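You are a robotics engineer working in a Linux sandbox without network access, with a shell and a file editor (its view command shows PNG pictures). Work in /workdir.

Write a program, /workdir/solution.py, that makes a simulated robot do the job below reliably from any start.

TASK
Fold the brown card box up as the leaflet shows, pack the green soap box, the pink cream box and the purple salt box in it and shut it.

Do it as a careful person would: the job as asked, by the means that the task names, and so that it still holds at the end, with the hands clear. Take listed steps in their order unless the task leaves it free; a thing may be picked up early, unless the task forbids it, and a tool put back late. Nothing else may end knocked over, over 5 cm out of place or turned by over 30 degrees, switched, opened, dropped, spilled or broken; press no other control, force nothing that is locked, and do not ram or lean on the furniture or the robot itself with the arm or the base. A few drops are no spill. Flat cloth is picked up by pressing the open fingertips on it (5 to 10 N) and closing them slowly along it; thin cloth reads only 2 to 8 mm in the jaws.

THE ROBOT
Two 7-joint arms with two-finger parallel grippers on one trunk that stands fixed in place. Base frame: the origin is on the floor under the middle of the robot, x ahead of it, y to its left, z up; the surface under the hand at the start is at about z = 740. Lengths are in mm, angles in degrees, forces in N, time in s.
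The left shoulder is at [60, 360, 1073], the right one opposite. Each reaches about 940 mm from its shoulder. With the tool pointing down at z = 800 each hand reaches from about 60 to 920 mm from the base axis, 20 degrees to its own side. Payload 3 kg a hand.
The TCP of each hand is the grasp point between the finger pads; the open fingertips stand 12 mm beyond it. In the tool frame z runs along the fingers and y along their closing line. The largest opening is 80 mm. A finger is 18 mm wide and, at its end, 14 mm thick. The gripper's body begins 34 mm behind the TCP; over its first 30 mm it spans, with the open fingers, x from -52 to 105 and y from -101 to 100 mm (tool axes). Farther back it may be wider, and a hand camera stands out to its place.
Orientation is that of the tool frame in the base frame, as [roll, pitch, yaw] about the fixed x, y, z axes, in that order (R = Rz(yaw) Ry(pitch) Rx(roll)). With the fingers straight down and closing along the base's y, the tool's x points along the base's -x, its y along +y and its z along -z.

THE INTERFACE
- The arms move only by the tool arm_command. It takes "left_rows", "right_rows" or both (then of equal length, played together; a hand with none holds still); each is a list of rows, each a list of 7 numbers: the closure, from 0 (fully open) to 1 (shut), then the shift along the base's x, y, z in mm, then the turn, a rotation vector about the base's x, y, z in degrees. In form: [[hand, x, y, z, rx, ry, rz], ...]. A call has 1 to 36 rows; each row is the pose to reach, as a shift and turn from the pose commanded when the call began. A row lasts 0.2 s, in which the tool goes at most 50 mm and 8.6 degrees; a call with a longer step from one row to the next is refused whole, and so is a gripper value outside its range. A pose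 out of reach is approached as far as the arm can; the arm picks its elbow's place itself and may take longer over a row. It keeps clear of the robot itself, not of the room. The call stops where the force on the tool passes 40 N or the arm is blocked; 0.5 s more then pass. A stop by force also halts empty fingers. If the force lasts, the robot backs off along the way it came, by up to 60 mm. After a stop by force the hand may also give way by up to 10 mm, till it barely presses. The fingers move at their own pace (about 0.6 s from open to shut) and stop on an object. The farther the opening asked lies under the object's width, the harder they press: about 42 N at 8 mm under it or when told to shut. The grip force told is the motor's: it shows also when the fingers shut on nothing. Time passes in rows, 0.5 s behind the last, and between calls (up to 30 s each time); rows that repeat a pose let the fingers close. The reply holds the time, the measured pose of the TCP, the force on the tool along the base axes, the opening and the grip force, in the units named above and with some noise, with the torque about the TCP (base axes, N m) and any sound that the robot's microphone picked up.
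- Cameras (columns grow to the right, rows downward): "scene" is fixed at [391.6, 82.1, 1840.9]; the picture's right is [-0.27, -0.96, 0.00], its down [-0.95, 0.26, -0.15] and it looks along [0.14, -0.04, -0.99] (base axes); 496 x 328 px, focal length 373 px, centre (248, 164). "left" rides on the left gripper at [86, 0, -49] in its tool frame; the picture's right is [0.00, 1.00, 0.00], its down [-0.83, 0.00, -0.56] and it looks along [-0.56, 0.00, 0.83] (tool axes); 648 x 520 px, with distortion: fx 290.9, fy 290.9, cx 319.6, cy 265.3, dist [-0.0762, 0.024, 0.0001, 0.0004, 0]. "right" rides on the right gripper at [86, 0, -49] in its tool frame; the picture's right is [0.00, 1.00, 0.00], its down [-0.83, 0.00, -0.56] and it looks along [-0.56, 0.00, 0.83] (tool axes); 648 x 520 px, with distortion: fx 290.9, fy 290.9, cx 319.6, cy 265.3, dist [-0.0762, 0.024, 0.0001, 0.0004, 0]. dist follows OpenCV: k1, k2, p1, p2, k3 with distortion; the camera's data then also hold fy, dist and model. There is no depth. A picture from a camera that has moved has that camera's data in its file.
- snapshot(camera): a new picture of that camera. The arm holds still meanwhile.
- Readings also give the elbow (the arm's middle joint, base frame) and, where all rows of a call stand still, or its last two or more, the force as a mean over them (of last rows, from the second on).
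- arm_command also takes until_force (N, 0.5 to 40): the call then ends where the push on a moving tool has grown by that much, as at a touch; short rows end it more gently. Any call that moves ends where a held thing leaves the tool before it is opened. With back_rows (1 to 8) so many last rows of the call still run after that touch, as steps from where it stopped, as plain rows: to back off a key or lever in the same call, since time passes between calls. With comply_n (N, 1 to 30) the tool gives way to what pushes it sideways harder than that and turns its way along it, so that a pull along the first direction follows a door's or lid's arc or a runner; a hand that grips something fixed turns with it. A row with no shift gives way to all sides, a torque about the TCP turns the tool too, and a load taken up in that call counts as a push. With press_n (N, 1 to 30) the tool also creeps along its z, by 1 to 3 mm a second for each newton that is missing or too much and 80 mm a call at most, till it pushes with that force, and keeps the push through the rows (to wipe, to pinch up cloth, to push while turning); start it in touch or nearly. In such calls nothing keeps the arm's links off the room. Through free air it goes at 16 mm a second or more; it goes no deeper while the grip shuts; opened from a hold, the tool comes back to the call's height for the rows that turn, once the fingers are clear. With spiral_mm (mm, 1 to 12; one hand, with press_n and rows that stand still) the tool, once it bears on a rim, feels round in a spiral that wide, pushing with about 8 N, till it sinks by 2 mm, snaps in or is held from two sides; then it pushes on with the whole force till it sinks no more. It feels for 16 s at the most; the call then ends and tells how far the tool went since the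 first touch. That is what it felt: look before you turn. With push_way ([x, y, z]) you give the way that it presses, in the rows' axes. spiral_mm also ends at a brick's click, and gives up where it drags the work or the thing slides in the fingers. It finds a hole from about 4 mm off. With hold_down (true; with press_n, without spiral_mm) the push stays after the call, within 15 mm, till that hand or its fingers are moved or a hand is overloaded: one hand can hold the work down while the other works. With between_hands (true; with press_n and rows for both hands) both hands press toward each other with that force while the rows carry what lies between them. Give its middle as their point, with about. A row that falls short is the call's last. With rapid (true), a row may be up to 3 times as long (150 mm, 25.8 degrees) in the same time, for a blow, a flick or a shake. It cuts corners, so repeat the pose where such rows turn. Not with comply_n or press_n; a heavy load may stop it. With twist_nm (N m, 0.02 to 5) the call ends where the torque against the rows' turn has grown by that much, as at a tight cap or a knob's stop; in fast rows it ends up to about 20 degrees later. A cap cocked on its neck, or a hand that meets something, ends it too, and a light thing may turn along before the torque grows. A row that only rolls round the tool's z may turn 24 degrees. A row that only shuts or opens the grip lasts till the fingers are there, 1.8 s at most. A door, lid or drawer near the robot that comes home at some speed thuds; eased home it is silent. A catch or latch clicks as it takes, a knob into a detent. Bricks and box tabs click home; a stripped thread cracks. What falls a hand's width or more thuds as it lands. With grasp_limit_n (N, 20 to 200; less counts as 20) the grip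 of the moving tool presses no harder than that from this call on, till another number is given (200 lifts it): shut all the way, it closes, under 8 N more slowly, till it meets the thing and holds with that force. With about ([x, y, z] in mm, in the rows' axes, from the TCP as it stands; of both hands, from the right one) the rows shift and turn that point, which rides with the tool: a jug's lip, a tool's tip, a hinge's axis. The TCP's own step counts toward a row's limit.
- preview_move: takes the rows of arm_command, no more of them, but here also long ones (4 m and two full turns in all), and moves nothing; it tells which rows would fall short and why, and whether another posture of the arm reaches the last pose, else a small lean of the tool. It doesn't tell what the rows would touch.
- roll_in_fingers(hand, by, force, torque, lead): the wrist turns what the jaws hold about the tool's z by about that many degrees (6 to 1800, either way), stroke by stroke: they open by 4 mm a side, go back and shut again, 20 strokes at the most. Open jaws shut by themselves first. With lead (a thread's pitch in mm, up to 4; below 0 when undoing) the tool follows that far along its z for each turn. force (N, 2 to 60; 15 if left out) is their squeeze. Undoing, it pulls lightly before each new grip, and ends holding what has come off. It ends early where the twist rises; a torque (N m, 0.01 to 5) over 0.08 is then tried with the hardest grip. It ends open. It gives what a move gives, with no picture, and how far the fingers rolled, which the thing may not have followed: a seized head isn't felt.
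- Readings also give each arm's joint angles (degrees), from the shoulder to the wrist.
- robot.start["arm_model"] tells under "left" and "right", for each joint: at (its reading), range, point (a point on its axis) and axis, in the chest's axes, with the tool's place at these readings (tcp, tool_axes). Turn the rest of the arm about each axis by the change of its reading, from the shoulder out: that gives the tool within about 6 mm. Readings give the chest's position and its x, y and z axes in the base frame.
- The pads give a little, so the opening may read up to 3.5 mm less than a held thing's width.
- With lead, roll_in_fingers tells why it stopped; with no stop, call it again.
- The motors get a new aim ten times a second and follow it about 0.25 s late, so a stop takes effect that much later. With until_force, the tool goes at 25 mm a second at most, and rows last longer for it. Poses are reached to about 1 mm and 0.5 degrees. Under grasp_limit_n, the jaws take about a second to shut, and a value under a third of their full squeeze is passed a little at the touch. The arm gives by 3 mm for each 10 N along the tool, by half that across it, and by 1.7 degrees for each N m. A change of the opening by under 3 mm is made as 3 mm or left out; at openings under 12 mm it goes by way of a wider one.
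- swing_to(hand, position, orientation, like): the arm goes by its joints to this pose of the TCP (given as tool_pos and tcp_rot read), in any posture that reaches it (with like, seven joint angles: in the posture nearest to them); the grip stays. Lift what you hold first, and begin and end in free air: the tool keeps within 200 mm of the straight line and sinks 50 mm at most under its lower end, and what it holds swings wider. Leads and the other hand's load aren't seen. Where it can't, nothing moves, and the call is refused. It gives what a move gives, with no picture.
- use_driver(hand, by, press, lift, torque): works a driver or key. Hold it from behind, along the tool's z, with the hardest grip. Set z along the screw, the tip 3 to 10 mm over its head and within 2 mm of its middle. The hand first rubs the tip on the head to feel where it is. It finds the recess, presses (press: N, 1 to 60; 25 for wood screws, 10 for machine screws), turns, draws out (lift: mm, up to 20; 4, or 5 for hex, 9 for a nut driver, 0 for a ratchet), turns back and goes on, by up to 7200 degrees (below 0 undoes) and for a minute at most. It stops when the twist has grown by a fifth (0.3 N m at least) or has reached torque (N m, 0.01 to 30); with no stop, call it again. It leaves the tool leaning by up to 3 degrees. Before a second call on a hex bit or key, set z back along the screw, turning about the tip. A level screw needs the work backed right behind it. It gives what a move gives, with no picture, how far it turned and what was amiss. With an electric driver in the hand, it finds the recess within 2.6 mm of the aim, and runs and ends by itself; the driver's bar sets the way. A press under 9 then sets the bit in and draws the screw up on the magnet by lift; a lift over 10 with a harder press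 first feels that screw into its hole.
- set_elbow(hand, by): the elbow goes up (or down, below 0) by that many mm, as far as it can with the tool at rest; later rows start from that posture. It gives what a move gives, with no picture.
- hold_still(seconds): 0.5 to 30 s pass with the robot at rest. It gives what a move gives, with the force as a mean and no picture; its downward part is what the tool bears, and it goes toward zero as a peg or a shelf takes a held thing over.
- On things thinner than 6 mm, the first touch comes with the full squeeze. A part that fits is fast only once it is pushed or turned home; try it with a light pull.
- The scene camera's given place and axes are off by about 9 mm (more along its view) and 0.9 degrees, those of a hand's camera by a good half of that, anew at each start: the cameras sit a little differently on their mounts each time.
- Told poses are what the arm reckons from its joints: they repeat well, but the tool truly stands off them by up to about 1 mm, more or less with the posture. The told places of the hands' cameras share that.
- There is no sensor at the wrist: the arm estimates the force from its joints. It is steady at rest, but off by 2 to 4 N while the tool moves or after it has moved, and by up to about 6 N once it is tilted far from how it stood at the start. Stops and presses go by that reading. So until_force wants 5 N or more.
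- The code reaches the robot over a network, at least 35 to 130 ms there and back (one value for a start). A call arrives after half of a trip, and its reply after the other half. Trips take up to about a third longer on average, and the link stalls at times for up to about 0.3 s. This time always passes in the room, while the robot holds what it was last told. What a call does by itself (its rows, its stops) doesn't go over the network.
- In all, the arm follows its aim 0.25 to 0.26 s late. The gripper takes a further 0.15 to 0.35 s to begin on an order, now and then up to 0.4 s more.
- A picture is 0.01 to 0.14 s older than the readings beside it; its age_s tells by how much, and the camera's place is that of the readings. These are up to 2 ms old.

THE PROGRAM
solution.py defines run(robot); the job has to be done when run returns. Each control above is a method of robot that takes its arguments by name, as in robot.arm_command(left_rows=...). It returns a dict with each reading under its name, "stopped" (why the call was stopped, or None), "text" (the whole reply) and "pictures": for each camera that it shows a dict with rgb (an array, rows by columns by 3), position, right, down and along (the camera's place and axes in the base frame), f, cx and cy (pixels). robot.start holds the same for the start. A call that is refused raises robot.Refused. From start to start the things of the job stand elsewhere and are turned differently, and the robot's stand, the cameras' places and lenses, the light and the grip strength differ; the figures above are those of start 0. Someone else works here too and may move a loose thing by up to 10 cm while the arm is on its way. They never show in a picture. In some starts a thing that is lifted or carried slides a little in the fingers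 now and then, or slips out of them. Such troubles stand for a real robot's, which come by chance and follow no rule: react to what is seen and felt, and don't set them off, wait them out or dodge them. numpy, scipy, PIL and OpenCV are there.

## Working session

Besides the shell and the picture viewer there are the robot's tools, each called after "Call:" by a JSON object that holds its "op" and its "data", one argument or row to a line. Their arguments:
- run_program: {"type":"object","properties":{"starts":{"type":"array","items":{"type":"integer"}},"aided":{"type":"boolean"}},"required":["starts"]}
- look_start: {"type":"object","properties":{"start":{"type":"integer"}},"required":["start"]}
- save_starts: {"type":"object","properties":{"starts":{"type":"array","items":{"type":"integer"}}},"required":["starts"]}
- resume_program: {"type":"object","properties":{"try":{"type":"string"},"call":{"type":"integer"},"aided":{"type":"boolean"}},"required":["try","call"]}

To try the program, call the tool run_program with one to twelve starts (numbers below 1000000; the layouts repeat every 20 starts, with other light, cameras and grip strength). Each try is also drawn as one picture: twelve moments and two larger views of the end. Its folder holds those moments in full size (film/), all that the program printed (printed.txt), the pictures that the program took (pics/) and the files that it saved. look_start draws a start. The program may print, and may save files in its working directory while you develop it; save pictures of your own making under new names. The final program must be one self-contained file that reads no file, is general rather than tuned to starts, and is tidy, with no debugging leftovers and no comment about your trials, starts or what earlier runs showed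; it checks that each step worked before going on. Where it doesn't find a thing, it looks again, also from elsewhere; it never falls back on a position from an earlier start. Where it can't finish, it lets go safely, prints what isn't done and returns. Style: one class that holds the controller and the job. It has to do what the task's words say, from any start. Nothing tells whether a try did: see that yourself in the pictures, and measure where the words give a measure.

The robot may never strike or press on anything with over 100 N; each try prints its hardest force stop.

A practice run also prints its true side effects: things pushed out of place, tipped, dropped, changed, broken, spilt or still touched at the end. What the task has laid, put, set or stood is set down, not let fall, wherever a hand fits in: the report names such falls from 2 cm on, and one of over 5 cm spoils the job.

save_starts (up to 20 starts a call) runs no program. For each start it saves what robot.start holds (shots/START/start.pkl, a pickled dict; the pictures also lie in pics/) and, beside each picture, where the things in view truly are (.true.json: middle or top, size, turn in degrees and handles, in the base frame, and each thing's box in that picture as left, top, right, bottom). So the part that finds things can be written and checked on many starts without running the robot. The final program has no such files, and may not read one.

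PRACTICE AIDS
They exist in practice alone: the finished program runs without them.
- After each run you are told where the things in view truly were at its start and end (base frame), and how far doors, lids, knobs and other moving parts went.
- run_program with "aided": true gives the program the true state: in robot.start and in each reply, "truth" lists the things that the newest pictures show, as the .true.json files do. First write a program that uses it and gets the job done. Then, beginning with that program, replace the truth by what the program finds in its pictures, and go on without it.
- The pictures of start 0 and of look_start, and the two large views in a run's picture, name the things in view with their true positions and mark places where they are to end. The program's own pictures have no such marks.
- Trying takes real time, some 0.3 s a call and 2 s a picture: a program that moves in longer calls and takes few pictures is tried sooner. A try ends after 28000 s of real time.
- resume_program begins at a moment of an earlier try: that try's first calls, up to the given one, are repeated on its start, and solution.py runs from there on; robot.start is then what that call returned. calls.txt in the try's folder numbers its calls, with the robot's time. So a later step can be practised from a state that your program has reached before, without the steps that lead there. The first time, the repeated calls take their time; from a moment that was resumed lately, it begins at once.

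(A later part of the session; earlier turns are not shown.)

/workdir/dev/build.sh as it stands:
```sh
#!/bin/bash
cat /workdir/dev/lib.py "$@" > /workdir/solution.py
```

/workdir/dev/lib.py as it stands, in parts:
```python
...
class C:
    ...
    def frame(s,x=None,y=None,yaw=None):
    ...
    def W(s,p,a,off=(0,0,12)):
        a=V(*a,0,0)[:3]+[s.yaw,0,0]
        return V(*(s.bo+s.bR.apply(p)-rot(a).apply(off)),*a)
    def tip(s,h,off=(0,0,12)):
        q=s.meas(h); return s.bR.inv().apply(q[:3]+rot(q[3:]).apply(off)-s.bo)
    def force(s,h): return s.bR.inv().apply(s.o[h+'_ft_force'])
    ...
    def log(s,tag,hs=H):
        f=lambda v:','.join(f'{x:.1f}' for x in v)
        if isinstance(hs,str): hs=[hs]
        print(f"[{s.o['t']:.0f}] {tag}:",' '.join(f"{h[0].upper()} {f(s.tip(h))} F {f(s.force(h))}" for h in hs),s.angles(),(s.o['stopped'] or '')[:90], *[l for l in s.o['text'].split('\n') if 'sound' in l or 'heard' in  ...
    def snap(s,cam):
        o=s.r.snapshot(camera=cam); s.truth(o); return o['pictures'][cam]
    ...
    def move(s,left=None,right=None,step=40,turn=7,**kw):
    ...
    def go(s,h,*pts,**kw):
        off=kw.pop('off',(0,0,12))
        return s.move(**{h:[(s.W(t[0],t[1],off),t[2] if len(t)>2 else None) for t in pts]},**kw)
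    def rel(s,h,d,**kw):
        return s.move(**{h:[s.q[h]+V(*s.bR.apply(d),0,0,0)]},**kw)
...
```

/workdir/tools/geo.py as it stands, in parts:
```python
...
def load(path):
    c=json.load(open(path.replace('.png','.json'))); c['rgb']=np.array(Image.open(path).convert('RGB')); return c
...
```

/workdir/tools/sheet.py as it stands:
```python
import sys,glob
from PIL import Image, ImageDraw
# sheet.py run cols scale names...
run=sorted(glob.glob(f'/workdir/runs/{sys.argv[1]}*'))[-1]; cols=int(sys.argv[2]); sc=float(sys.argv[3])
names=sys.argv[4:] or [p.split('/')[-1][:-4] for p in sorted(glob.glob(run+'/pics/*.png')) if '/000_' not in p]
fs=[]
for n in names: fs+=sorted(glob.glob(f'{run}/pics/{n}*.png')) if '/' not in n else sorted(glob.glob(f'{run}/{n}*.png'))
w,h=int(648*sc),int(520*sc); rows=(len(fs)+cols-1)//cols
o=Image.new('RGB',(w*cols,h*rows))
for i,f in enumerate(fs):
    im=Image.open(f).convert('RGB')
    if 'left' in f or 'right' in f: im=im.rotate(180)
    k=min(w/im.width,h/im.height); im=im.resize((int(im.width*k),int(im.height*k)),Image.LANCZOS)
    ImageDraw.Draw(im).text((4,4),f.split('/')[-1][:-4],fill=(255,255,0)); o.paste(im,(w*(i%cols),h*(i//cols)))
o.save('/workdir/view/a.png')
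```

View /workdir/runs/016_start15/film.png

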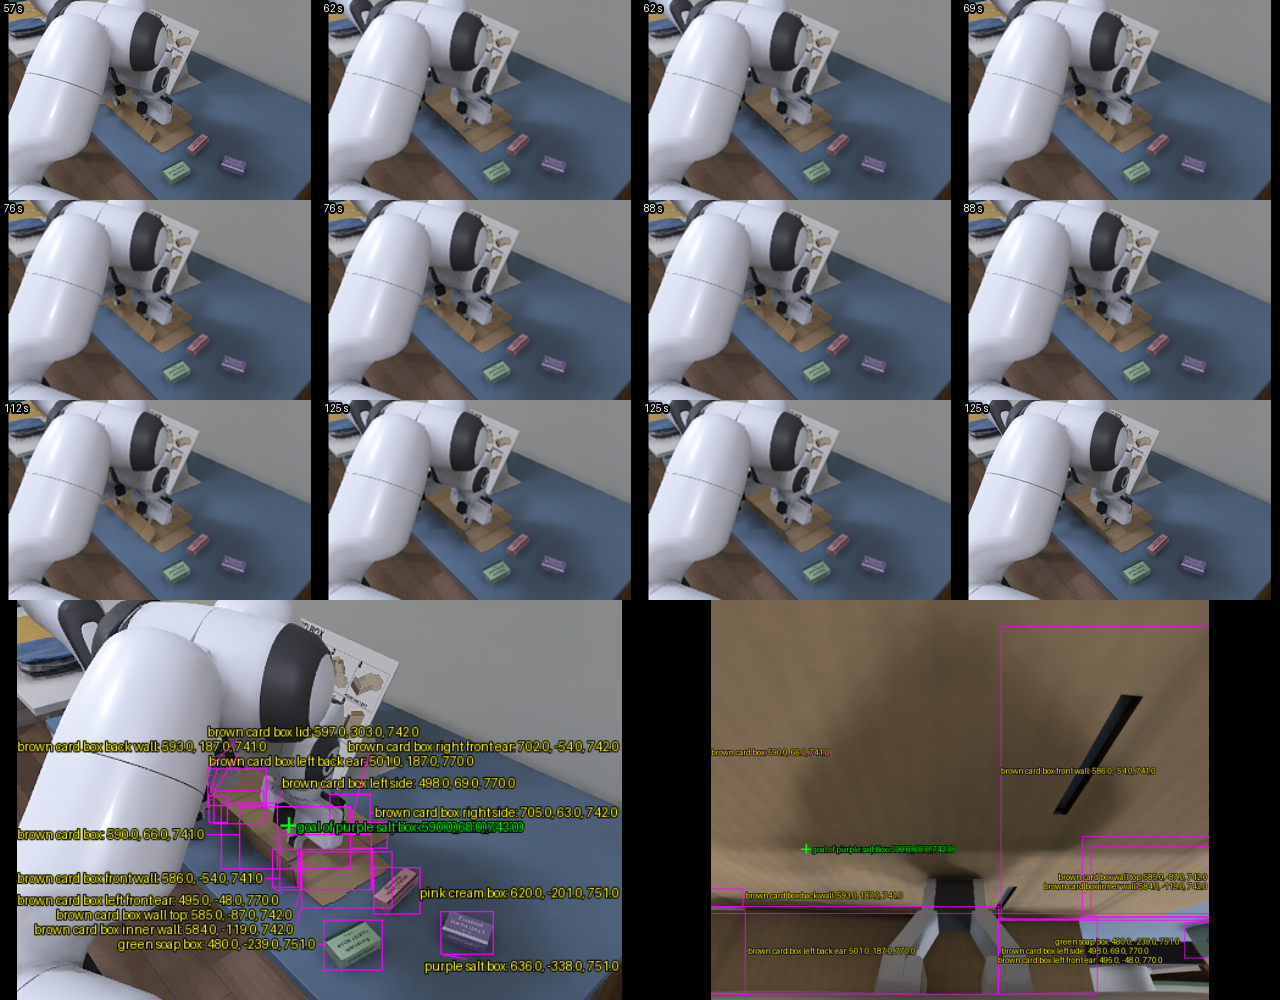

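View /workdir/view/l013.png

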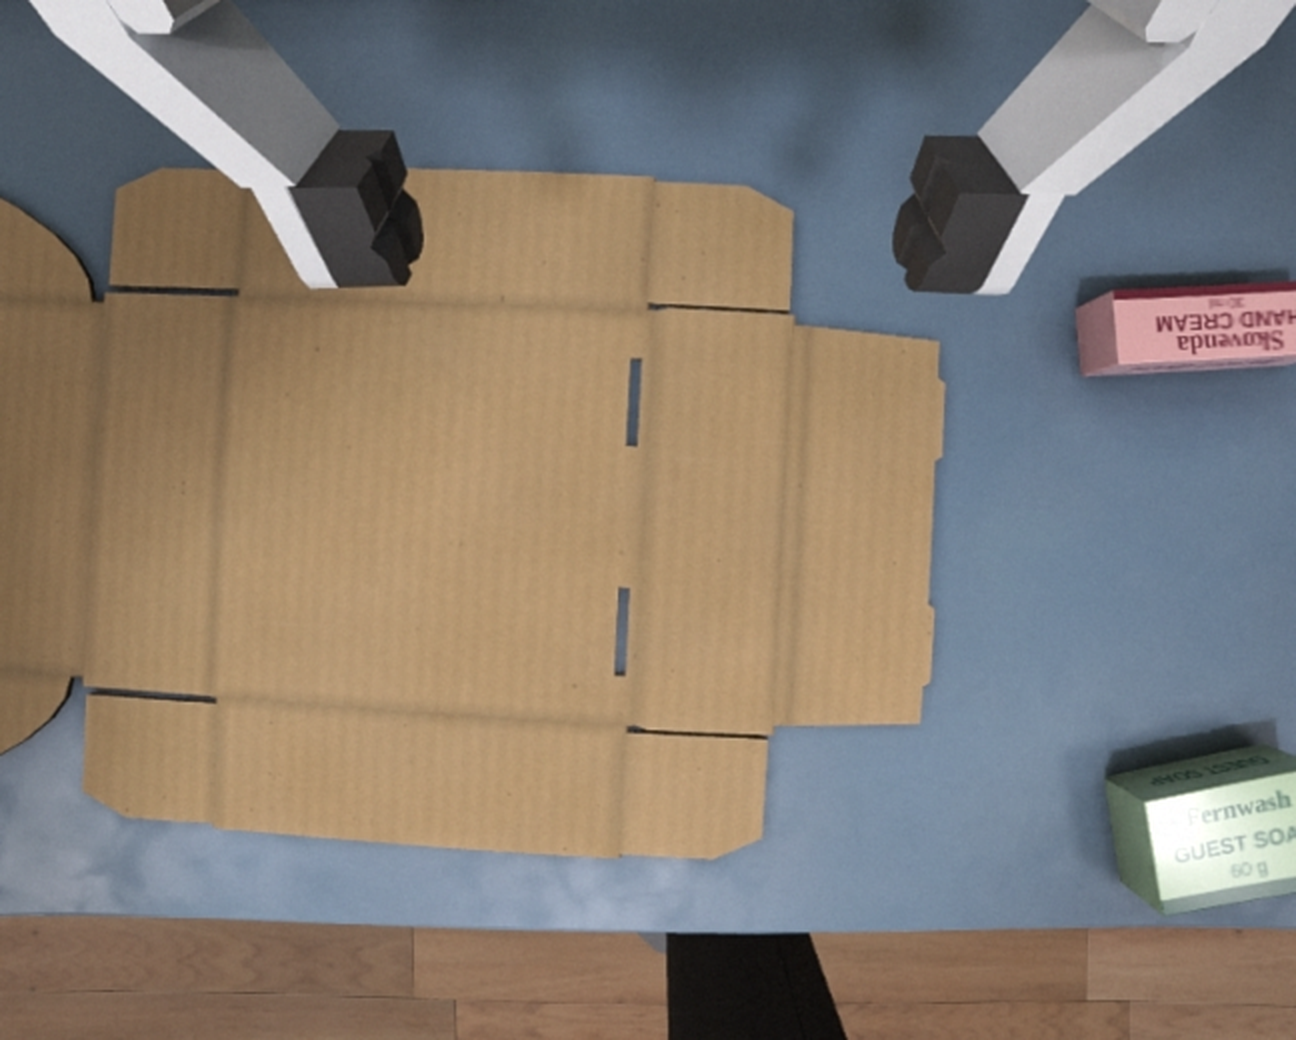

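View /workdir/view/l008.png

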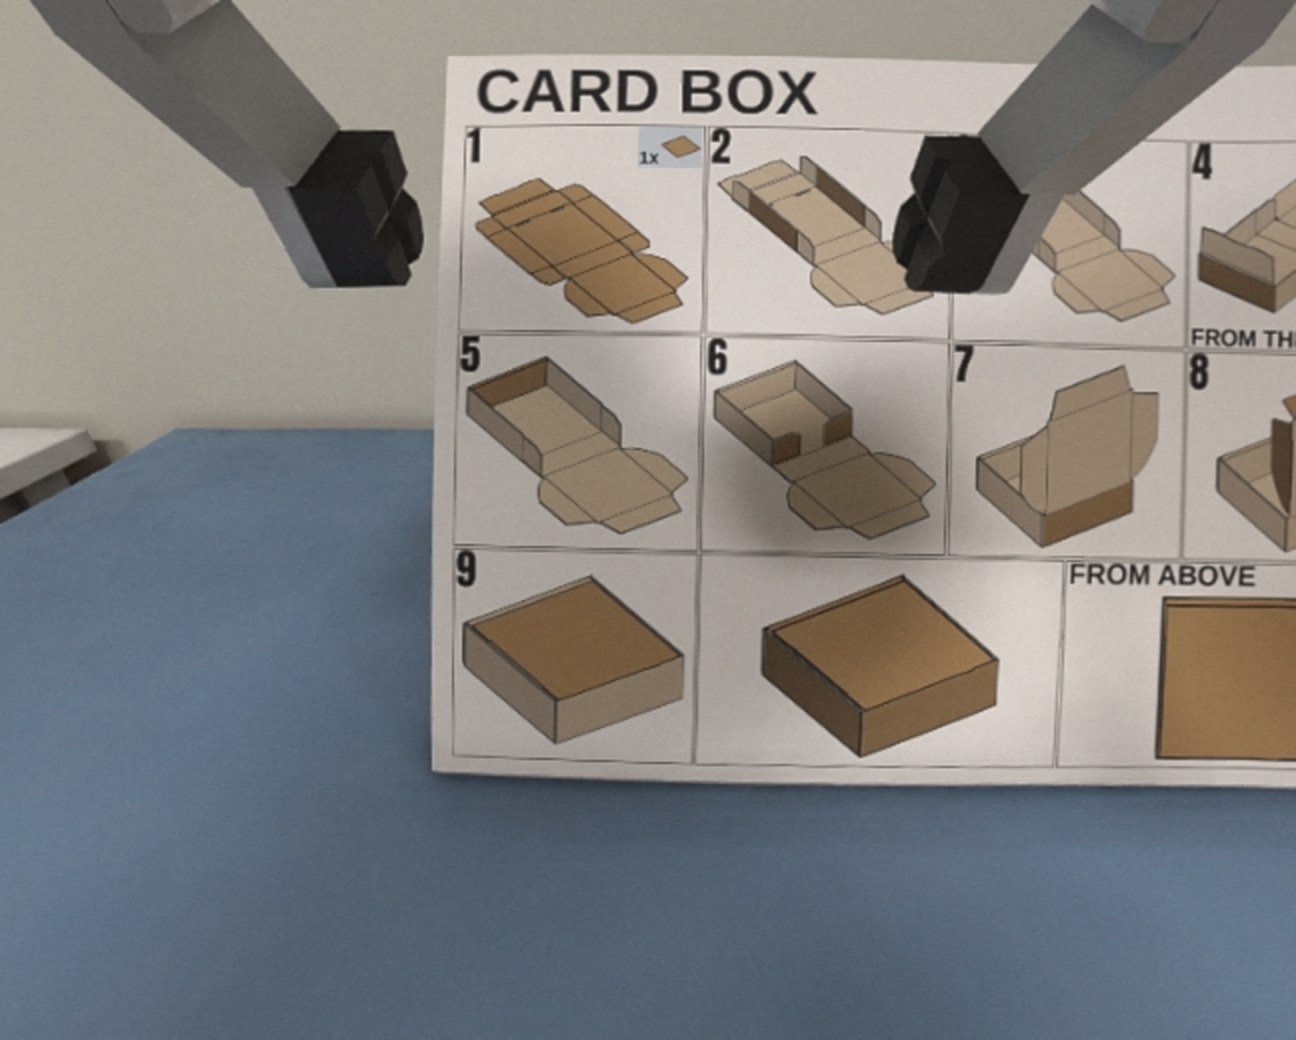

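```bash
cd /workdir && cat tools/survey.py; python3 -c "import matplotlib; print(matplotlib.__version__)"; python3 - <<'E'
import pickle
s=pickle.load(open('shots/0/start.pkl','rb'))
print(s.keys()); print(s['arm_model'])
E
```

```text
import pickle, json, numpy as np, cv2
from PIL import Image
ims=[]
for s in range(20):
    d=pickle.load(open(f'shots/{s}/start.pkl','rb'))
    T={}; d.update(d['pictures'])
    for c in ['scene','left','right']:
        for t in json.load(open(f'shots/{s}/pics/000_{c}.true.json'))['things']: T[t['name']]=t
    print('==',s,'L',d['left_tool_pos'],'R',d['right_tool_pos'],'cam',d['scene']['position'],d['scene']['f'],d['scene']['rgb'].shape, d['left']['rgb'].shape,d['left']['f'])
    for n,t in T.items():
        if 'moves' not in t: print('   ',n,t.get('centre',t.get('top')),t['size'],t['yaw'],t.get('foot_top_z'))
    print('    parts',len([n for n,t in T.items() if 'moves' in t]))
    im=d['scene']['rgb'].copy(); cv2.putText(im,str(s),(5,20),0,0.7,(255,255,0),2); ims.append(cv2.resize(im,(496,328)))
for k in range(2):
    sub=ims[k*12:k*12+12]
    while len(sub)%3: sub.append(np.zeros_like(ims[0]))
    Image.fromarray(np.vstack([np.hstack(sub[i:i+3]) for i in range(0,len(sub),3)])).save(f'view/scenes{k}.png')
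dict_keys(['stopped', 'text', 't', 'left_tool_pos', 'left_tcp_rot', 'left_ft_force', 'left_wrist_torque', 'left_finger_gap', 'left_grip_force', 'left_joint angles', 'left_elbow', 'right_tool_pos', 'right_tcp_rot', 'right_ft_force', 'right_wrist_torque', 'right_finger_gap', 'right_grip_force', 'right_joint angles', 'right_elbow', 'chest position', 'chest axes', 'pictures', 'arm_model'])
{'left': {'at': [6.44, 2.38, 2.99, 125.54, -0.16, 52.1, 9.56], 'range': [[-164.0, 164.0], [-99.0, 99.0], [-164.0, 164.0], [6.0, 174.0], [-164.0, 164.0], [-33.0, 179.0], [-209.0, 119.0]], 'point': [[60.0, 360.0, 0.0], [60.0, 360.0, 0.0], [73.1, 358.5, 315.7], [154.4, 345.0, 312.3], [503.2, 286.7, 141.4], [503.2, 286.7, 141.4], [589.9, 272.2, 34.3]], 'axis': [[0.0, 0.0, -1.0], [0.1122, 0.9937, 0.0], [-0.0413, 0.0047, -0.9991], [0.1638, 0.9865, -0.0022], [-0.778, 0.1305, 0.6146], [0.1655, 0.9862, 0.0], [0.0004, -0.0001, 1.0]], 'slides': [False, False, False, False, False, False, False], 'tcp': [589.9, 272.2, -65.7], 'tool_axes': [[-1.0, -0.0007, 0.0004], [-0.0007, 1.0, 0.0001], [-0.0004, 0.0001, -1.0]]}, 'right': {'at': [14.64, -12.92, 7.26, 136.49, 1.93, 56.29, 20.59], 'range': [[-164.0, 164.0], [-99.0, 99.0], [-164.0, 164.0], [6.0, 174.0], [-164.0, 164.0], [-33.0, 179.0], [-209.0, 119.0]], 'point': [[60.0, -360.0, 0.0], [60.0, -360.0, 0.0], [-8.4, -377.9, 308.0], [66.2, -347.6, 326.3], [407.1, -216.2, 182.1], [407.1, -216.2, 182.1], [489.5, -185.2, 75.2]], 'axis': [[0.0, 0.0, 1.0], [-0.2527, 0.9676, 0.0], [-0.2163, -0.0565, 0.9747], [-0.3699, 0.9287, -0.0283], [0.7789, 0.2934, -0.5543], [-0.3526, 0.9358, -0.0002], [0.0009, 0.0002, -1.0]], 'slides': [False, False, False, False, False, False, False], 'tcp': [489.6, -185.2, -24.8], 'tool_axes': [[-1.0, -0.0009, -0.0009], [-0.0009, 1.0, 0.0002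], [0.0009, 0.0002, -1.0]]}}Traceback (most recent call last):
  File "<string>", line 1, in <module>
    import matplotlib; print(matplotlib.__version__)
    ^^^^^^^^^^^^^^^^^
ModuleNotFoundError: No module named 'matplotlib'
```

```bash
cd /workdir && cat > tools/layouts.py <<'E'
import json, numpy as np, cv2
from PIL import Image
OUT=np.array([(-145,-147),(-88,-147),(-85,-156),(-83,-216),(83,-216),(85,-156),(88,-147),(145,-147),(145,147),(82,150),(133,212),(133,300),(82,320),(67,371),(-67,371),(-82,320),(-133,300),(-133,212),(-82,150),(-145,147)],float)
def things(s):
    T={}
    for c in ['scene','left','right']:
        for t in json.load(open(f'/workdir/shots/{s}/pics/000_{c}.true.json'))['things']: T[t['name']]=t
    return T
def pose(P,c,yaw):
    a=np.radians(yaw); return P@np.array([[np.cos(a),np.sin(a)],[-np.sin(a),np.cos(a)]])+c[:2]
def rectp(t): return pose(np.array([(-1,-1),(1,-1),(1,1),(-1,1)])*np.array(t['size'][:2])/2,np.array(t['centre']),t['yaw'])
if __name__=='__main__':
    ims=[]
    for s in range(20):
        T=things(s); k=0.32
        im=np.full((270,390,3),255,np.uint8)
        px=lambda P:np.stack([(700-P[:,1])*k,(1080-P[:,0])*k],1).round().astype(np.int32)
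        for x in range(300,1100,100): cv2.polylines(im,[px(np.array([(x,700),(x,-520)]))],0,(225,225,225))
        for y in range(-500,700,100): cv2.polylines(im,[px(np.array([(200,y),(1100,y)]))],0,(225,225,225) if y else (150,150,150))
        b=T['brown card box']; cv2.fillPoly(im,[px(pose(OUT,np.array(b['centre']),b['yaw']))],(190,150,100))
        cv2.polylines(im,[px(pose(OUT,np.array((520,60)),0))],1,(0,0,255))
        for n,col in (('green soap box',(0,180,0)),('pink cream box',(255,120,160)),('purple salt box',(130,0,200)),('leaflet',(90,90,90))):
            if n in T: cv2.fillPoly(im,[px(rectp(T[n]))],col)
        cv2.putText(im,str(s),(5,20),0,0.6,(0,0,0),2); ims.append(im)
        print(s,b['centre'][:2],b['yaw'],[ (n,T[n]['centre'][:2]) for n in T if 'brown' not in n])
    Image.fromarray(np.vstack([np.hstack(ims[i:i+4]) for i in range(0,20,4)])).save('/workdir/view/a.png')
E
python3 tools/layouts.py
```

```text
0 [687.0, 136.0] 35.0 [('green soap box', [445.0, -235.0]), ('pink cream box', [558.0, -128.0]), ('purple salt box', [445.0, -75.0])]
1 [621.0, 94.0] 5.0 [('green soap box', [593.0, -253.0]), ('pink cream box', [478.0, -146.0]), ('purple salt box', [718.0, -181.0])]
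2 [515.0, 122.0] 6.0 [('green soap box', [447.0, -246.0]), ('pink cream box', [549.0, -190.0]), ('purple salt box', [701.0, -127.0])]
3 [651.0, 56.0] 19.0 [('green soap box', [451.0, -79.0]), ('pink cream box', [504.0, -362.0]), ('purple salt box', [690.0, -346.0]), ('leaflet', [942.0, 76.0])]
4 [514.0, 197.0] -2.0 [('green soap box', [382.0, -138.0]), ('pink cream box', [592.0, -130.0]), ('purple salt box', [754.0, -129.0]), ('leaflet', [844.0, 370.0])]
5 [593.0, -9.0] -20.0 [('green soap box', [531.0, -321.0]), ('pink cream box', [676.0, -299.0]), ('purple salt box', [436.0, -312.0])]
6 [516.0, 198.0] 16.0 [('green soap box', [432.0, -163.0]), ('pink cream box', [581.0, -196.0]), ('purple salt box', [582.0, -52.0])]
7 [609.0, 165.0] -9.0 [('green soap box', [518.0, -100.0]), ('pink cream box', [660.0, -251.0]), ('purple salt box', [695.0, -88.0])]
8 [519.0, 142.0] 1.0 [('green soap box', [564.0, -214.0]), ('pink cream box', [545.0, -302.0]), ('purple salt box', [765.0, -258.0])]
9 [466.0, 206.0] -44.0 [('green soap box', [428.0, -193.0]), ('pink cream box', [571.0, -166.0]), ('purple salt box', [581.0, -32.0])]
10 [575.0, 57.0] -34.0 [('green soap box', [417.0, -193.0]), ('pink cream box', [735.0, -133.0]), ('purple salt box', [644.0, -254.0])]
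11 [508.0, 233.0] 6.0 [('green soap box', [409.0, -63.0]), ('pink cream box', [529.0, -86.0]), ('purple salt box', [649.0, -87.0])]
12 [501.0, 162.0] -10.0 [('green soap box', [637.0, -131.0]), ('pink cream box', [499.0, -242.0]), ('purple salt box', [432.0, -142.0])]
13 [590.0, 206.0] -12.0 [('green soap box', [599.0, -218.0]), ('pink cream box', [712.0, -271.0]), ('purple salt box', [811.0, -100.0])]
14 [500.0, 87.0] -3.0 [('green soap box', [698.0, -212.0]), ('pink cream box', [575.0, -285.0]), ('purple salt box', [501.0, -199.0]), ('leaflet', [814.0, 191.0])]
15 [584.0, 67.0] 1.0 [('green soap box', [480.0, -239.0]), ('pink cream box', [620.0, -201.0]), ('purple salt box', [636.0, -338.0]), ('leaflet', [875.0, 302.0])]
16 [443.0, 124.0] 14.0 [('pink cream box', [629.0, -128.0]), ('purple salt box', [580.0, -277.0]), ('leaflet', [799.0, 112.0])]
17 [439.0, 46.0] 21.0 [('green soap box', [494.0, -261.0]), ('pink cream box', [412.0, -391.0]), ('purple salt box', [605.0, -242.0])]
18 [457.0, 196.0] -26.0 [('green soap box', [531.0, -220.0]), ('pink cream box', [386.0, -238.0]), ('purple salt box', [345.0, -100.0]), ('leaflet', [824.0, 151.0])]
19 [452.0, 136.0] -2.0 [('green soap box', [511.0, -344.0]), ('pink cream box', [416.0, -308.0]), ('purple salt box', [530.0, -171.0]), ('leaflet', [791.0, 249.0])]
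```

View /workdir/view/a.png

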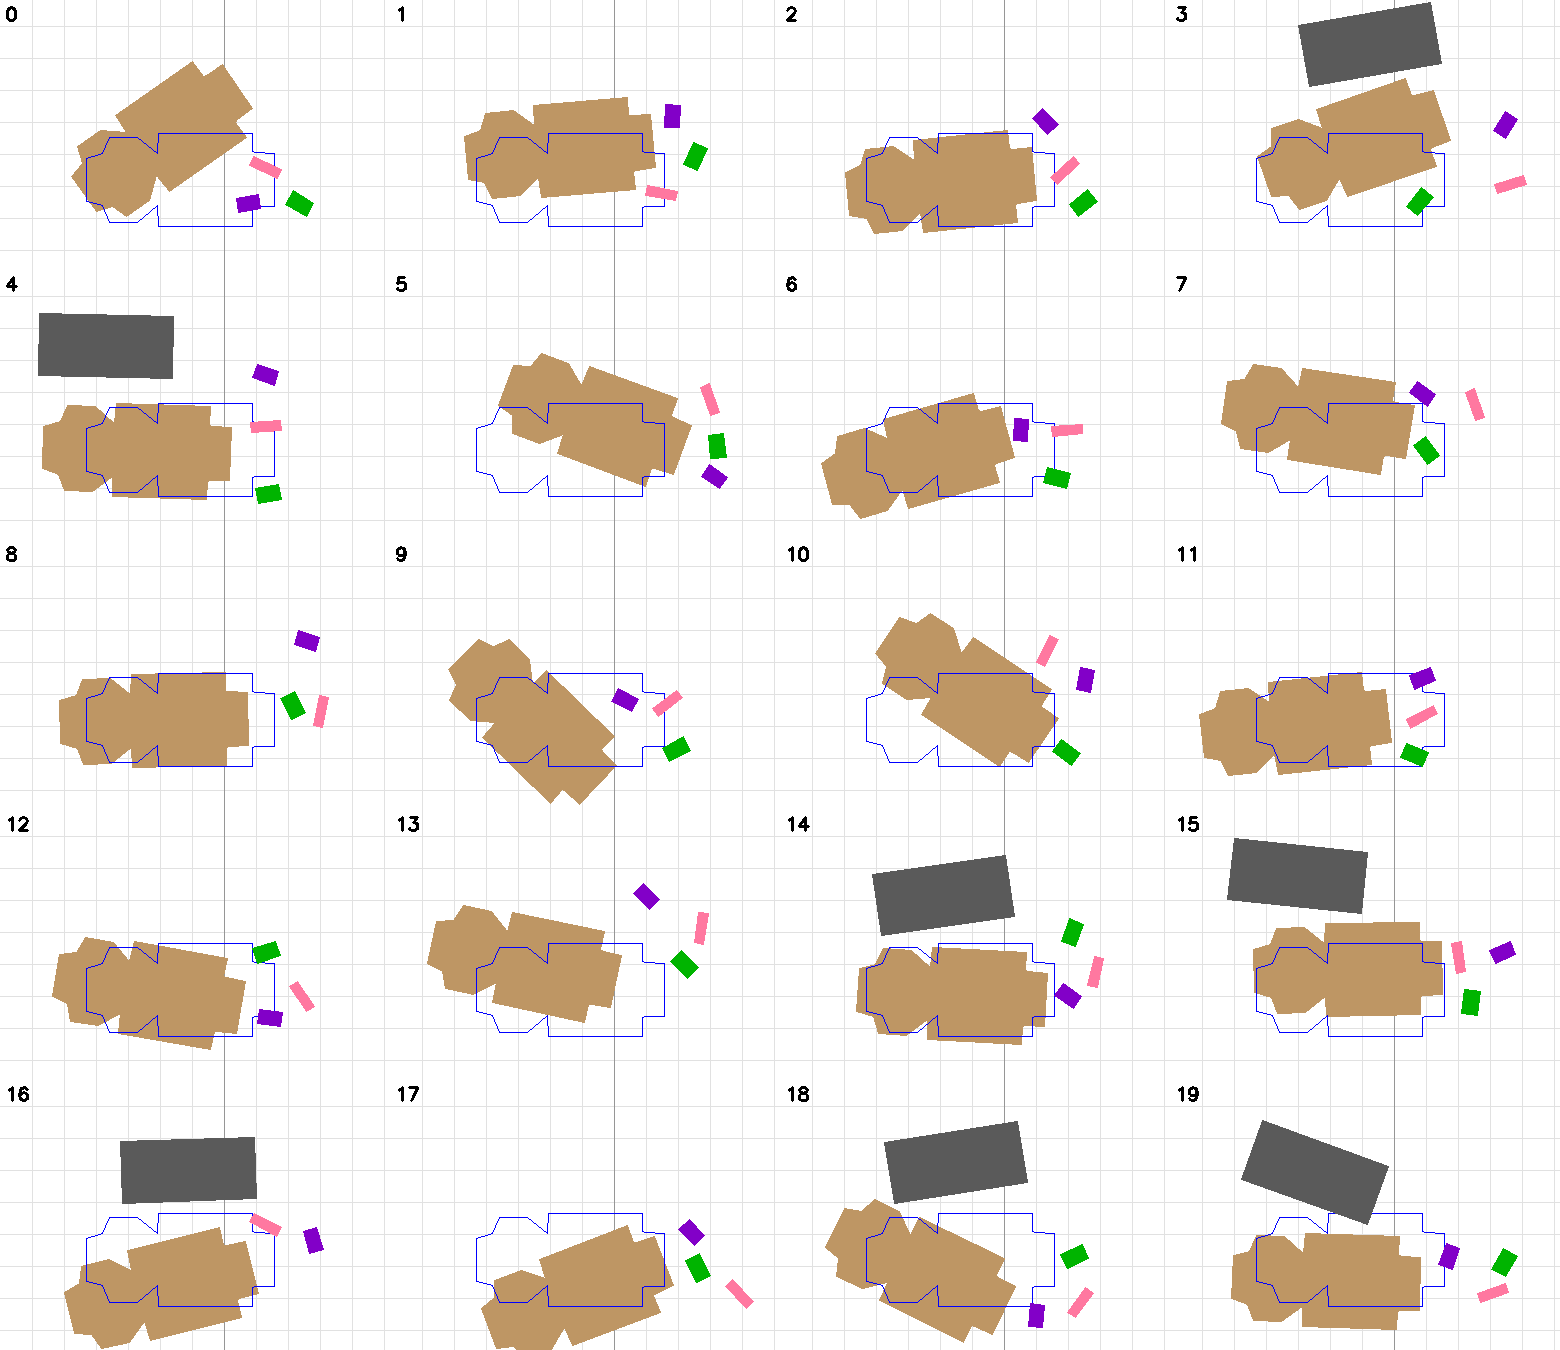

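```bash
cd /workdir
cat > tools/clear.py <<'E'
"offline clearance model: hands as point clouds / boxes, card as panels"
import numpy as np, cv2
from scipy.spatial import cKDTree
from scipy.spatial.transform import Rotation as Rot
def rot(a): return Rot.from_euler('xyz',[a[2]+180,a[1],a[0]],degrees=True)
def boxpts(x,y,z,d=3.0,x2=None,y2=None):
    P=[]
    n=lambda r:np.linspace(r[0],r[1],max(2,int(abs(r[1]-r[0])/d)+1))
    zs=n(z)
    for i,zz in enumerate(zs):
        t=i/(len(zs)-1); xr=np.array(x)*(1-t)+np.array(x2 or x)*t; yr=np.array(y)*(1-t)+np.array(y2 or y)*t
        X,Y=np.meshgrid(n(xr),n(yr)); m=np.ones(X.shape,bool)
        if 0<i<len(zs)-1: m[1:-1,1:-1]=False
        P.append(np.stack([X[m],Y[m],np.full(m.sum(),zz)],1))
    return np.vstack(P)
def hand(gap):
    g=gap/2; D={}
    for n,s in (('+',1),('-',-1)):
        D['tip'+n]=boxpts((-9,9),(s*g,s*(g+14)),(12,-5),2)
        D['fin'+n]=boxpts((-9,9),(s*(g+2),s*(g+14)),(-5,-34),3,(-10.5,10.5),(s*(g+2),s*(g+26)))
    D['palm']=np.vstack([boxpts((-14,14),(-101,101),(-34,-60),3,(-31,31)),boxpts((-31,31),(-101,101),(-60,-100),4)])
    D['block']=boxpts((-52,-30),(-16,16),(-48,-92),4)
    D['cam']=np.vstack([boxpts((70,105),(-21,21),(-48,-92),4),boxpts((25,90),(-13,13),(-88,-102),4)])
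    D['wrist']=boxpts((-45,45),(-45,45),(-100,-260),6)
    return D
def place(p,a,gap,off=(0,0,12)):
    R=rot(a); t=np.array(p,float)-R.apply(off)
    return {k:R.apply(v)+t for k,v in hand(gap).items()}
def mirror(P): return [(-x,y) for x,y in P[::-1]]
RS=[(86.5,-88),(145,-88),(145,88),(86.5,88)]
RBE=[(88,88),(144,88),(144,127),(134,147),(88,147)]
RFE=[(x,-y) for x,y in RBE[::-1]]
RW=[(81.7,156),(105,168),(122,186),(133,212),(133,300),(81.7,318)]
PAN={'base':(None,None,None,[(-86.5,-91.5),(86.5,-91.5),(86.5,91.5),(-86.5,91.5)]),
'RS':('base',(86.5,0),(0,-1),RS),'LS':('base',(-86.5,0),(0,1),mirror(RS)),
'RBE':('RS',(0,88),(1,0),RBE),'LBE':('LS',(0,88),(1,0),mirror(RBE)),
'RFE':('RS',(0,-88),(-1,0),RFE),'LFE':('LS',(0,-88),(-1,0),mirror(RFE)),
'FW':('base',(0,-91.5),(-1,0),[(-86.5,-149.5),(86.5,-149.5),(86.5,-91.5),(-86.5,-91.5)]),
'WT':('FW',(0,-149.5),(-1,0),[(-85,-156.3),(85,-156.3),(85,-149.5),(-85,-149.5)]),
'IW':('WT',(0,-156.3),(-1,0),[(-83,-213.5),(83,-213.5),(85,-156.3),(-85,-156.3)]),
'BW':('base',(0,91.5),(1,0),[(-86.5,91.5),(86.5,91.5),(86.5,149.7),(-86.5,149.7)]),
'LID':('BW',(0,149.7),(1,0),[(-82,149.7),(82,149.7),(82,323),(-82,323)]),
'RW':('LID',(81.7,0),(0,-1),RW),'LW':('LID',(-81.7,0),(0,1),mirror(RW)),
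'FL':('LID',(0,323),(1,0),[(-77,323),(77,323),(67,371),(-67,371)])}
def tf(n,A):
    par,p,ax,_=PAN[n]
    if par is None: return np.eye(3),np.zeros(3)
    R0,t0=tf(par,A); R=Rot.from_rotvec(np.array([*ax,0])*A.get(n,0),degrees=True).as_matrix(); p=np.array([*p,1.5])
    return R0@R,R0@(p-R@p)+t0
def card(A):
    D={}
    for n,(_,_,_,poly) in PAN.items():
        P=np.array(poly,np.float32); lo,hi=P.min(0),P.max(0)
        G=[(x,y) for x in np.linspace(lo[0],hi[0],int((hi-lo)[0]/3)+2) for y in np.linspace(lo[1],hi[1],int((hi-lo)[1]/3)+2) if cv2.pointPolygonTest(P,(float(x),float(y)),True)>-0.01]
        R,t=tf(n,A); D[n]=np.c_[G,np.full(len(G),1.5)]@R.T+t
    return D
def dist(A,B,sub=0,lim=25,skip=()):
    out=[]
    for a,P in A.items():
        T=cKDTree(P)
        for b,Q in B.items():
            d=T.query(Q,distance_upper_bound=lim+5)[0].min()-sub
            if d<lim and a not in skip: out.append((round(d),a,b))
    return ' '.join(f'{a}/{b}={d}' for d,a,b in sorted(out)[:5])
def check(tag,L,R,A):
    C=card(A); s=f'{tag}: '
    for n,h in (('L',L),('R',R)):
        if h: s+=f'| {n}: '+dist(h,C,1.5,10)+' zmin '+str(round(min(v[:,2].min() for k,v in h.items() if k[:3] not in('tip','fin'))))+' '
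    if L and R: s+='| LR: '+dist(L,R,0,45)
    print(s)
def draw(items,name='/workdir/view/a.png'):
    ims=[]
    for L,R,A in items:
        row=[]
        for ax in ((1,0),(1,2),(0,2)):
            im=np.full((330,480,3),255,np.uint8)
            for D,col in ((card(A),(60,110,170)),(L,(200,120,0)),(R,(0,0,220))):
                for P in (D or {}).values():
                    u=(240+(P[:,ax[0]]-(40 if ax[0]==1 else 0))*0.7).astype(int); v=((165 if ax[1]==0 else 300)-P[:,ax[1]]*0.7).astype(int); m=(u>=0)&(u<480)&(v>=0)&(v<330); im[v[m],u[m]]=col
            row.append(im)
        ims.append(np.hstack(row))
    cv2.imwrite(name,np.vstack(ims))
E
cat > /tmp/t.py <<'E'
import sys; sys.path.insert(0,'/workdir/tools')
from clear import *
L=place((0,85,3),(180,-8,0),80)
sd=lambda a:np.sin(np.radians(a)); cd=lambda a:np.cos(np.radians(a))
check('hold',L,None,dict(LS=90,RS=135))
check('hold',L,None,dict(LS=100,RS=80))
for s in (-1,1):
  n='LS' if s<0 else 'RS'
  check('lift',L,place((s*145,-72,0.8),(270,0,-s*2.5),80,(0,-s*40,12)),{})
  for th in (45,90,135):
    check(n+str(th),L,place((s*(86.5+48.5*cd(th)+1.5*sd(th)),-72,1.5+48.5*sd(th)-1.5*cd(th)),(270,10,-s*10),80,(0,-s*40,12)),{n:th,('RS' if s<0 else 'LS'):0 if s<0 else 80})
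A=dict(LS=85,RS=80,LFE=160)
R=place((-88+6,-52,40),(270,25,0),14); check('ear',L,R,A)
A=dict(LS=88,RS=88,LFE=90,RFE=90,FW=90,WT=45,IW=45)
R2=place((-45,-45,62),(180,10,-30),45,(0,36.5,12)); check('roll',L,R2,A)
R2=place((0,-45,62),(180,0,-30),45,(0,36.5,12)); check('roll',L,R2,A)
E
python3 /tmp/t.py
```

```text
hold: | L: tip+/BW=-1 tip-/base=-1 tip+/LID=9 zmin 47 
hold: | L: tip+/BW=-1 tip-/base=-1 tip+/LID=9 zmin 47 
lift: | L: tip+/BW=-1 tip-/base=-1 tip+/LID=9 zmin 47 | R: tip+/LS=-1 tip-/base=1 tip+/LFE=6 tip-/FW=9 zmin 44 | LR: palm/palm=25
LS45: | L: tip+/BW=-1 tip-/base=-1 tip+/LID=9 zmin 47 | R: tip+/LS=-1 tip+/LFE=4 fin+/LS=5 fin+/LFE=7 zmin 66 | LR: palm/palm=43
LS90: | L: tip+/BW=-1 tip-/base=-1 tip+/LID=9 zmin 47 | R: tip+/LS=0 tip+/LFE=5 fin+/LS=6 fin+/LFE=8 zmin 82 | LR: palm/block=34
LS135: | L: tip+/BW=-1 tip-/base=-1 tip+/LID=9 zmin 47 | R: tip+/LS=0 tip+/LFE=6 zmin 69 | LR: palm/block=17 palm/palm=39
lift: | L: tip+/BW=-1 tip-/base=-1 tip+/LID=9 zmin 47 | R: tip-/RS=-1 tip+/base=1 tip-/RFE=6 tip+/FW=9 zmin 44 | LR: palm/wrist=23 palm/palm=25
RS45: | L: tip+/BW=-1 tip-/base=-1 tip+/LID=9 zmin 47 | R: tip-/RS=-1 tip-/RFE=4 fin-/RS=5 fin-/RFE=7 zmin 66 | LR: palm/block=35 palm/palm=43
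RS90: | L: tip+/BW=-1 tip-/base=-1 tip+/LID=9 zmin 47 | R: tip-/RS=0 tip-/RFE=5 fin-/RS=6 fin-/RFE=8 zmin 82 | LR: palm/block=23
RS135: | L: tip+/BW=-1 tip-/base=-1 tip+/LID=9 zmin 47 | R: tip-/RS=0 tip-/RFE=6 zmin 69 | LR: palm/block=16 palm/palm=39
ear: | L: tip+/BW=-1 tip-/base=-1 tip+/LID=9 zmin 47 | R: fin+/LS=-1 tip+/LS=-1 tip-/LFE=-1 fin+/LFE=4 fin-/LFE=4 zmin 50 | LR: palm/palm=38
roll: | L: tip+/BW=-1 tip-/base=-1 tip+/LID=9 zmin 47 | R: tip+/IW=-1 fin+/IW=3 tip-/FW=3 tip-/LFE=7 zmin 31 | LR: palm/palm=30 palm/tip+=35 palm/fin+=42
roll: | L: tip+/BW=-1 tip-/base=-1 tip+/LID=9 zmin 47 | R: tip+/IW=-1 tip-/FW=3 fin+/IW=5 zmin 33 | LR: palm/palm=12 palm/tip+=29 palm/fin+=38
```

```bash
cd /workdir && cat > dev/e5.py <<'E'
def job(c):
    c.snap('scene'); c.frame()
    HL=(180,-8,0); R=(270,0,2.5); off=(0,40,12); Y=-72
    c.move(left=[(c.W((0,85,120),HL),0),c.W((0,85,12),HL)],right=[(c.W((-150,-160,200),R,off),0),c.W((-152,Y,30),R,off)])
    c.go('left',((0,85,-2),HL),step=3,until_force=6); c.log('touch')
    c.rel('left',(0,0,-7),step=4); c.log('press')
    c.snap('right'); c.snap('left'); c.frame()
    c.go('right',((-149,Y,7),R),off=off); print(c.tip('right',off))
    c.go('right',((-149,Y,-2),R),off=off,step=1.5,until_force=5); c.log('table'); print(c.tip('right',off),c.o['right_tcp_rot'])
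E
dev/build.sh dev/e5.py
```

```text
(no output)
```

Call:
{"op": "run_program", "data": {
  "starts": [8],
  "aided": true
}}

```text
start 8: the program ran to its end; ended at 9 s after 8 calls; force stops 0; side effects: post box is still touched; post box back is still touched; picture: runs/017_start8/film.png
truly, at the start (base frame, mm): brown card box middle [519.0, 142.0, 741.0], turned 1.0 degrees; green soap box middle [564.0, -214.0, 751.0], turned -152.0 degrees; brown card box inside top [519.0, 144.0, 743.0], turned 1.0 degrees; pink cream box middle [545.0, -302.0, 751.0], turned -11.0 degrees; purple salt box middle [765.0, -258.0, 751.0], turned -108.0 degrees; brown card box back wall middle [517.0, 263.0, 741.0], turned to -0.0 degrees (shut 90.0, open 0.0); brown card box right side middle [635.0, 144.0, 741.0], turned to -0.0 degrees (shut 90.0, open 0.0); brown card box right back ear middle [632.0, 262.0, 741.0], turned to 0.0 degrees (shut 90.0, open 0.0); brown card box left side middle [403.0, 140.0, 741.0], turned to -0.0 degrees (shut 90.0, open 0.0); brown card box front wall middle [521.0, 22.0, 741.0], turned to -0.0 degrees (shut 90.0, open 0.0); brown card box left back ear middle [401.0, 258.0, 741.0], turned to 0.0 degrees (shut 90.0, open 0.0); brown card box right front ear middle [636.0, 27.0, 741.0], turned to -0.0 degrees (shut 90.0, open 0.0); brown card box inner wall middle [522.0, -43.0, 741.0], turned to -0.0 degrees (shut 90.0, open 0.0); brown card box wall top middle [521.0, -11.0, 741.0], turned to -0.0 degrees (shut 90.0, open 0.0); brown card box left front ear middle [405.0, 23.0, 741.0], turned to -0.0 degrees (shut 90.0, open 0.0); brown card box lid middle [515.0, 379.0, 741.0], turned to 0.0 degrees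 (shut 90.0, open 0.0)
truly, at the end (base frame, mm): brown card box middle [519.0, 142.0, 741.0], turned 1.0 degrees; green soap box middle [564.0, -214.0, 751.0], turned -152.0 degrees; brown card box inside top [519.0, 144.0, 743.0], turned 1.0 degrees; pink cream box middle [545.0, -302.0, 751.0], turned -11.0 degrees; purple salt box middle [765.0, -258.0, 751.0], turned -108.0 degrees; brown card box back wall middle [517.0, 263.0, 741.0], turned to 0.0 degrees (shut 90.0, open 0.0); brown card box left front ear middle [406.0, 23.0, 742.0], turned to 0.0 degrees (shut 90.0, open 0.0); brown card box left side middle [404.0, 140.0, 741.0], turned to 0.0 degrees (shut 90.0, open 0.0); brown card box front wall middle [521.0, 21.0, 741.0], turned to -0.0 degrees (shut 90.0, open 0.0); brown card box right back ear middle [633.0, 262.0, 741.0], turned to 0.0 degrees (shut 90.0, open 0.0); brown card box left back ear middle [402.0, 258.0, 741.0], turned to 0.0 degrees (shut 90.0, open 0.0); brown card box wall top middle [522.0, -11.0, 742.0], turned to -0.0 degrees (shut 90.0, open 0.0); brown card box right side middle [635.0, 144.0, 741.0], turned to 0.0 degrees (shut 90.0, open 0.0); brown card box lid middle [515.0, 378.0, 742.0], turned to 0.0 degrees (shut 90.0, open 0.0); brown card box inner wall middle [522.0, -43.0, 742.0], turned to -0.0 degrees (shut 90.0, open 0.0); brown card box right lid wing middle [620.0, 384.0, 742.0], turned to 0.0 degrees (shut 90.0, open 0.0)
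truly, parts that move: brown card box back wall turns from 90 (shut) to 0 (open) degrees: -0 at the start, -0 to -0 on the way, 0 at the end; brown card box right side turns from 90 (shut) to 0 (open) degrees: -0 at the start, -0 to -0 on the way, 0 at the end; brown card box right back ear turns from 90 (shut) to 0 (open) degrees: 0 at the start, 0 to 0 on the way, 0 at the end; brown card box left side turns from 90 (shut) to 0 (open) degrees: -0 at the start, -0 to -0 on the way, 0 at the end; brown card box front wall turns from 90 (shut) to 0 (open) degrees: -0 at the start, -0 to -0 on the way, -0 at the end; brown card box left back ear turns from 90 (shut) to 0 (open) degrees: 0 at the start, 0 to 0 on the way, 0 at the end; brown card box right front ear turns from 90 (shut) to 0 (open) degrees: -0 at the start, -0 to -0 on the way, -0 at the end; brown card box inner wall turns from 90 (shut) to 0 (open) degrees: -0 at the start, -0 to -0 on the way, -0 at the end
frame 518.6 142.4 0.97
[6] touch: L -0.0,84.6,4.5 F 2.2,-0.5,1.8 R -112.1,-72.6,31.6 F -0.3,-0.2,-0.4  box=519,142,742 y1 t0 stopped in row 5 (left hand): the force on the tool changed by as much as was asked; the c
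[7] press: L 0.1,84.6,4.1 F -5.0,1.6,19.9 R -112.4,-72.7,31.8 F -0.3,-0.3,-0.4  box=519,142,741 y1 t0 
frame 519.4 142.4 0.97
[-149.26082327  -72.58717187    7.19791772]
[9] table: L -0.5,84.5,4.1 F -4.6,1.4,20.0 R -109.1,-72.2,1.1 F 0.0,0.0,3.2  box=519,142,741 y1 t0 
[-149.0828396   -72.15070044   -0.90826455] [-177.1, 0.2, -89.1]
```

```bash
cd /workdir && cat runs/017_start8/calls.txt | cut -c1-200; python3 tools/sheet.py 017 2 1.0; python3 - <<'E'
import re
s=open('/workdir/dev/lib.py').read()
s=s.replace("""F {f(s.force(h))}" for h in hs)""","""F {f(s.force(h))} T {f(100*s.bR.inv().apply(s.o[h+'_wrist_torque']))}" for h in hs)""")
s=s.replace("{f(s.tip(h))}","{f(s.tip(h,s.off[h]))}").replace("s.T={}\n","s.T={}; s.off={h:(0,0,12) for h in H}\n")
s=s.replace("off=kw.pop('off',(0,0,12))","off=s.off[h]=kw.pop('off',s.off[h])")
s=s.replace("(s.o['stopped'] or '')[:90]","(s.o['stopped'] or '')[:17]")
open('/workdir/dev/lib.py','w').write(s)
E
```

```text
1 0.1 s snapshot
2 4.2 s arm_command
3 5.7 s arm_command
4 6.7 s arm_command
5 6.8 s snapshot
6 6.8 s snapshot
7 7.6 s arm_command
8 9.4 s arm_command
```

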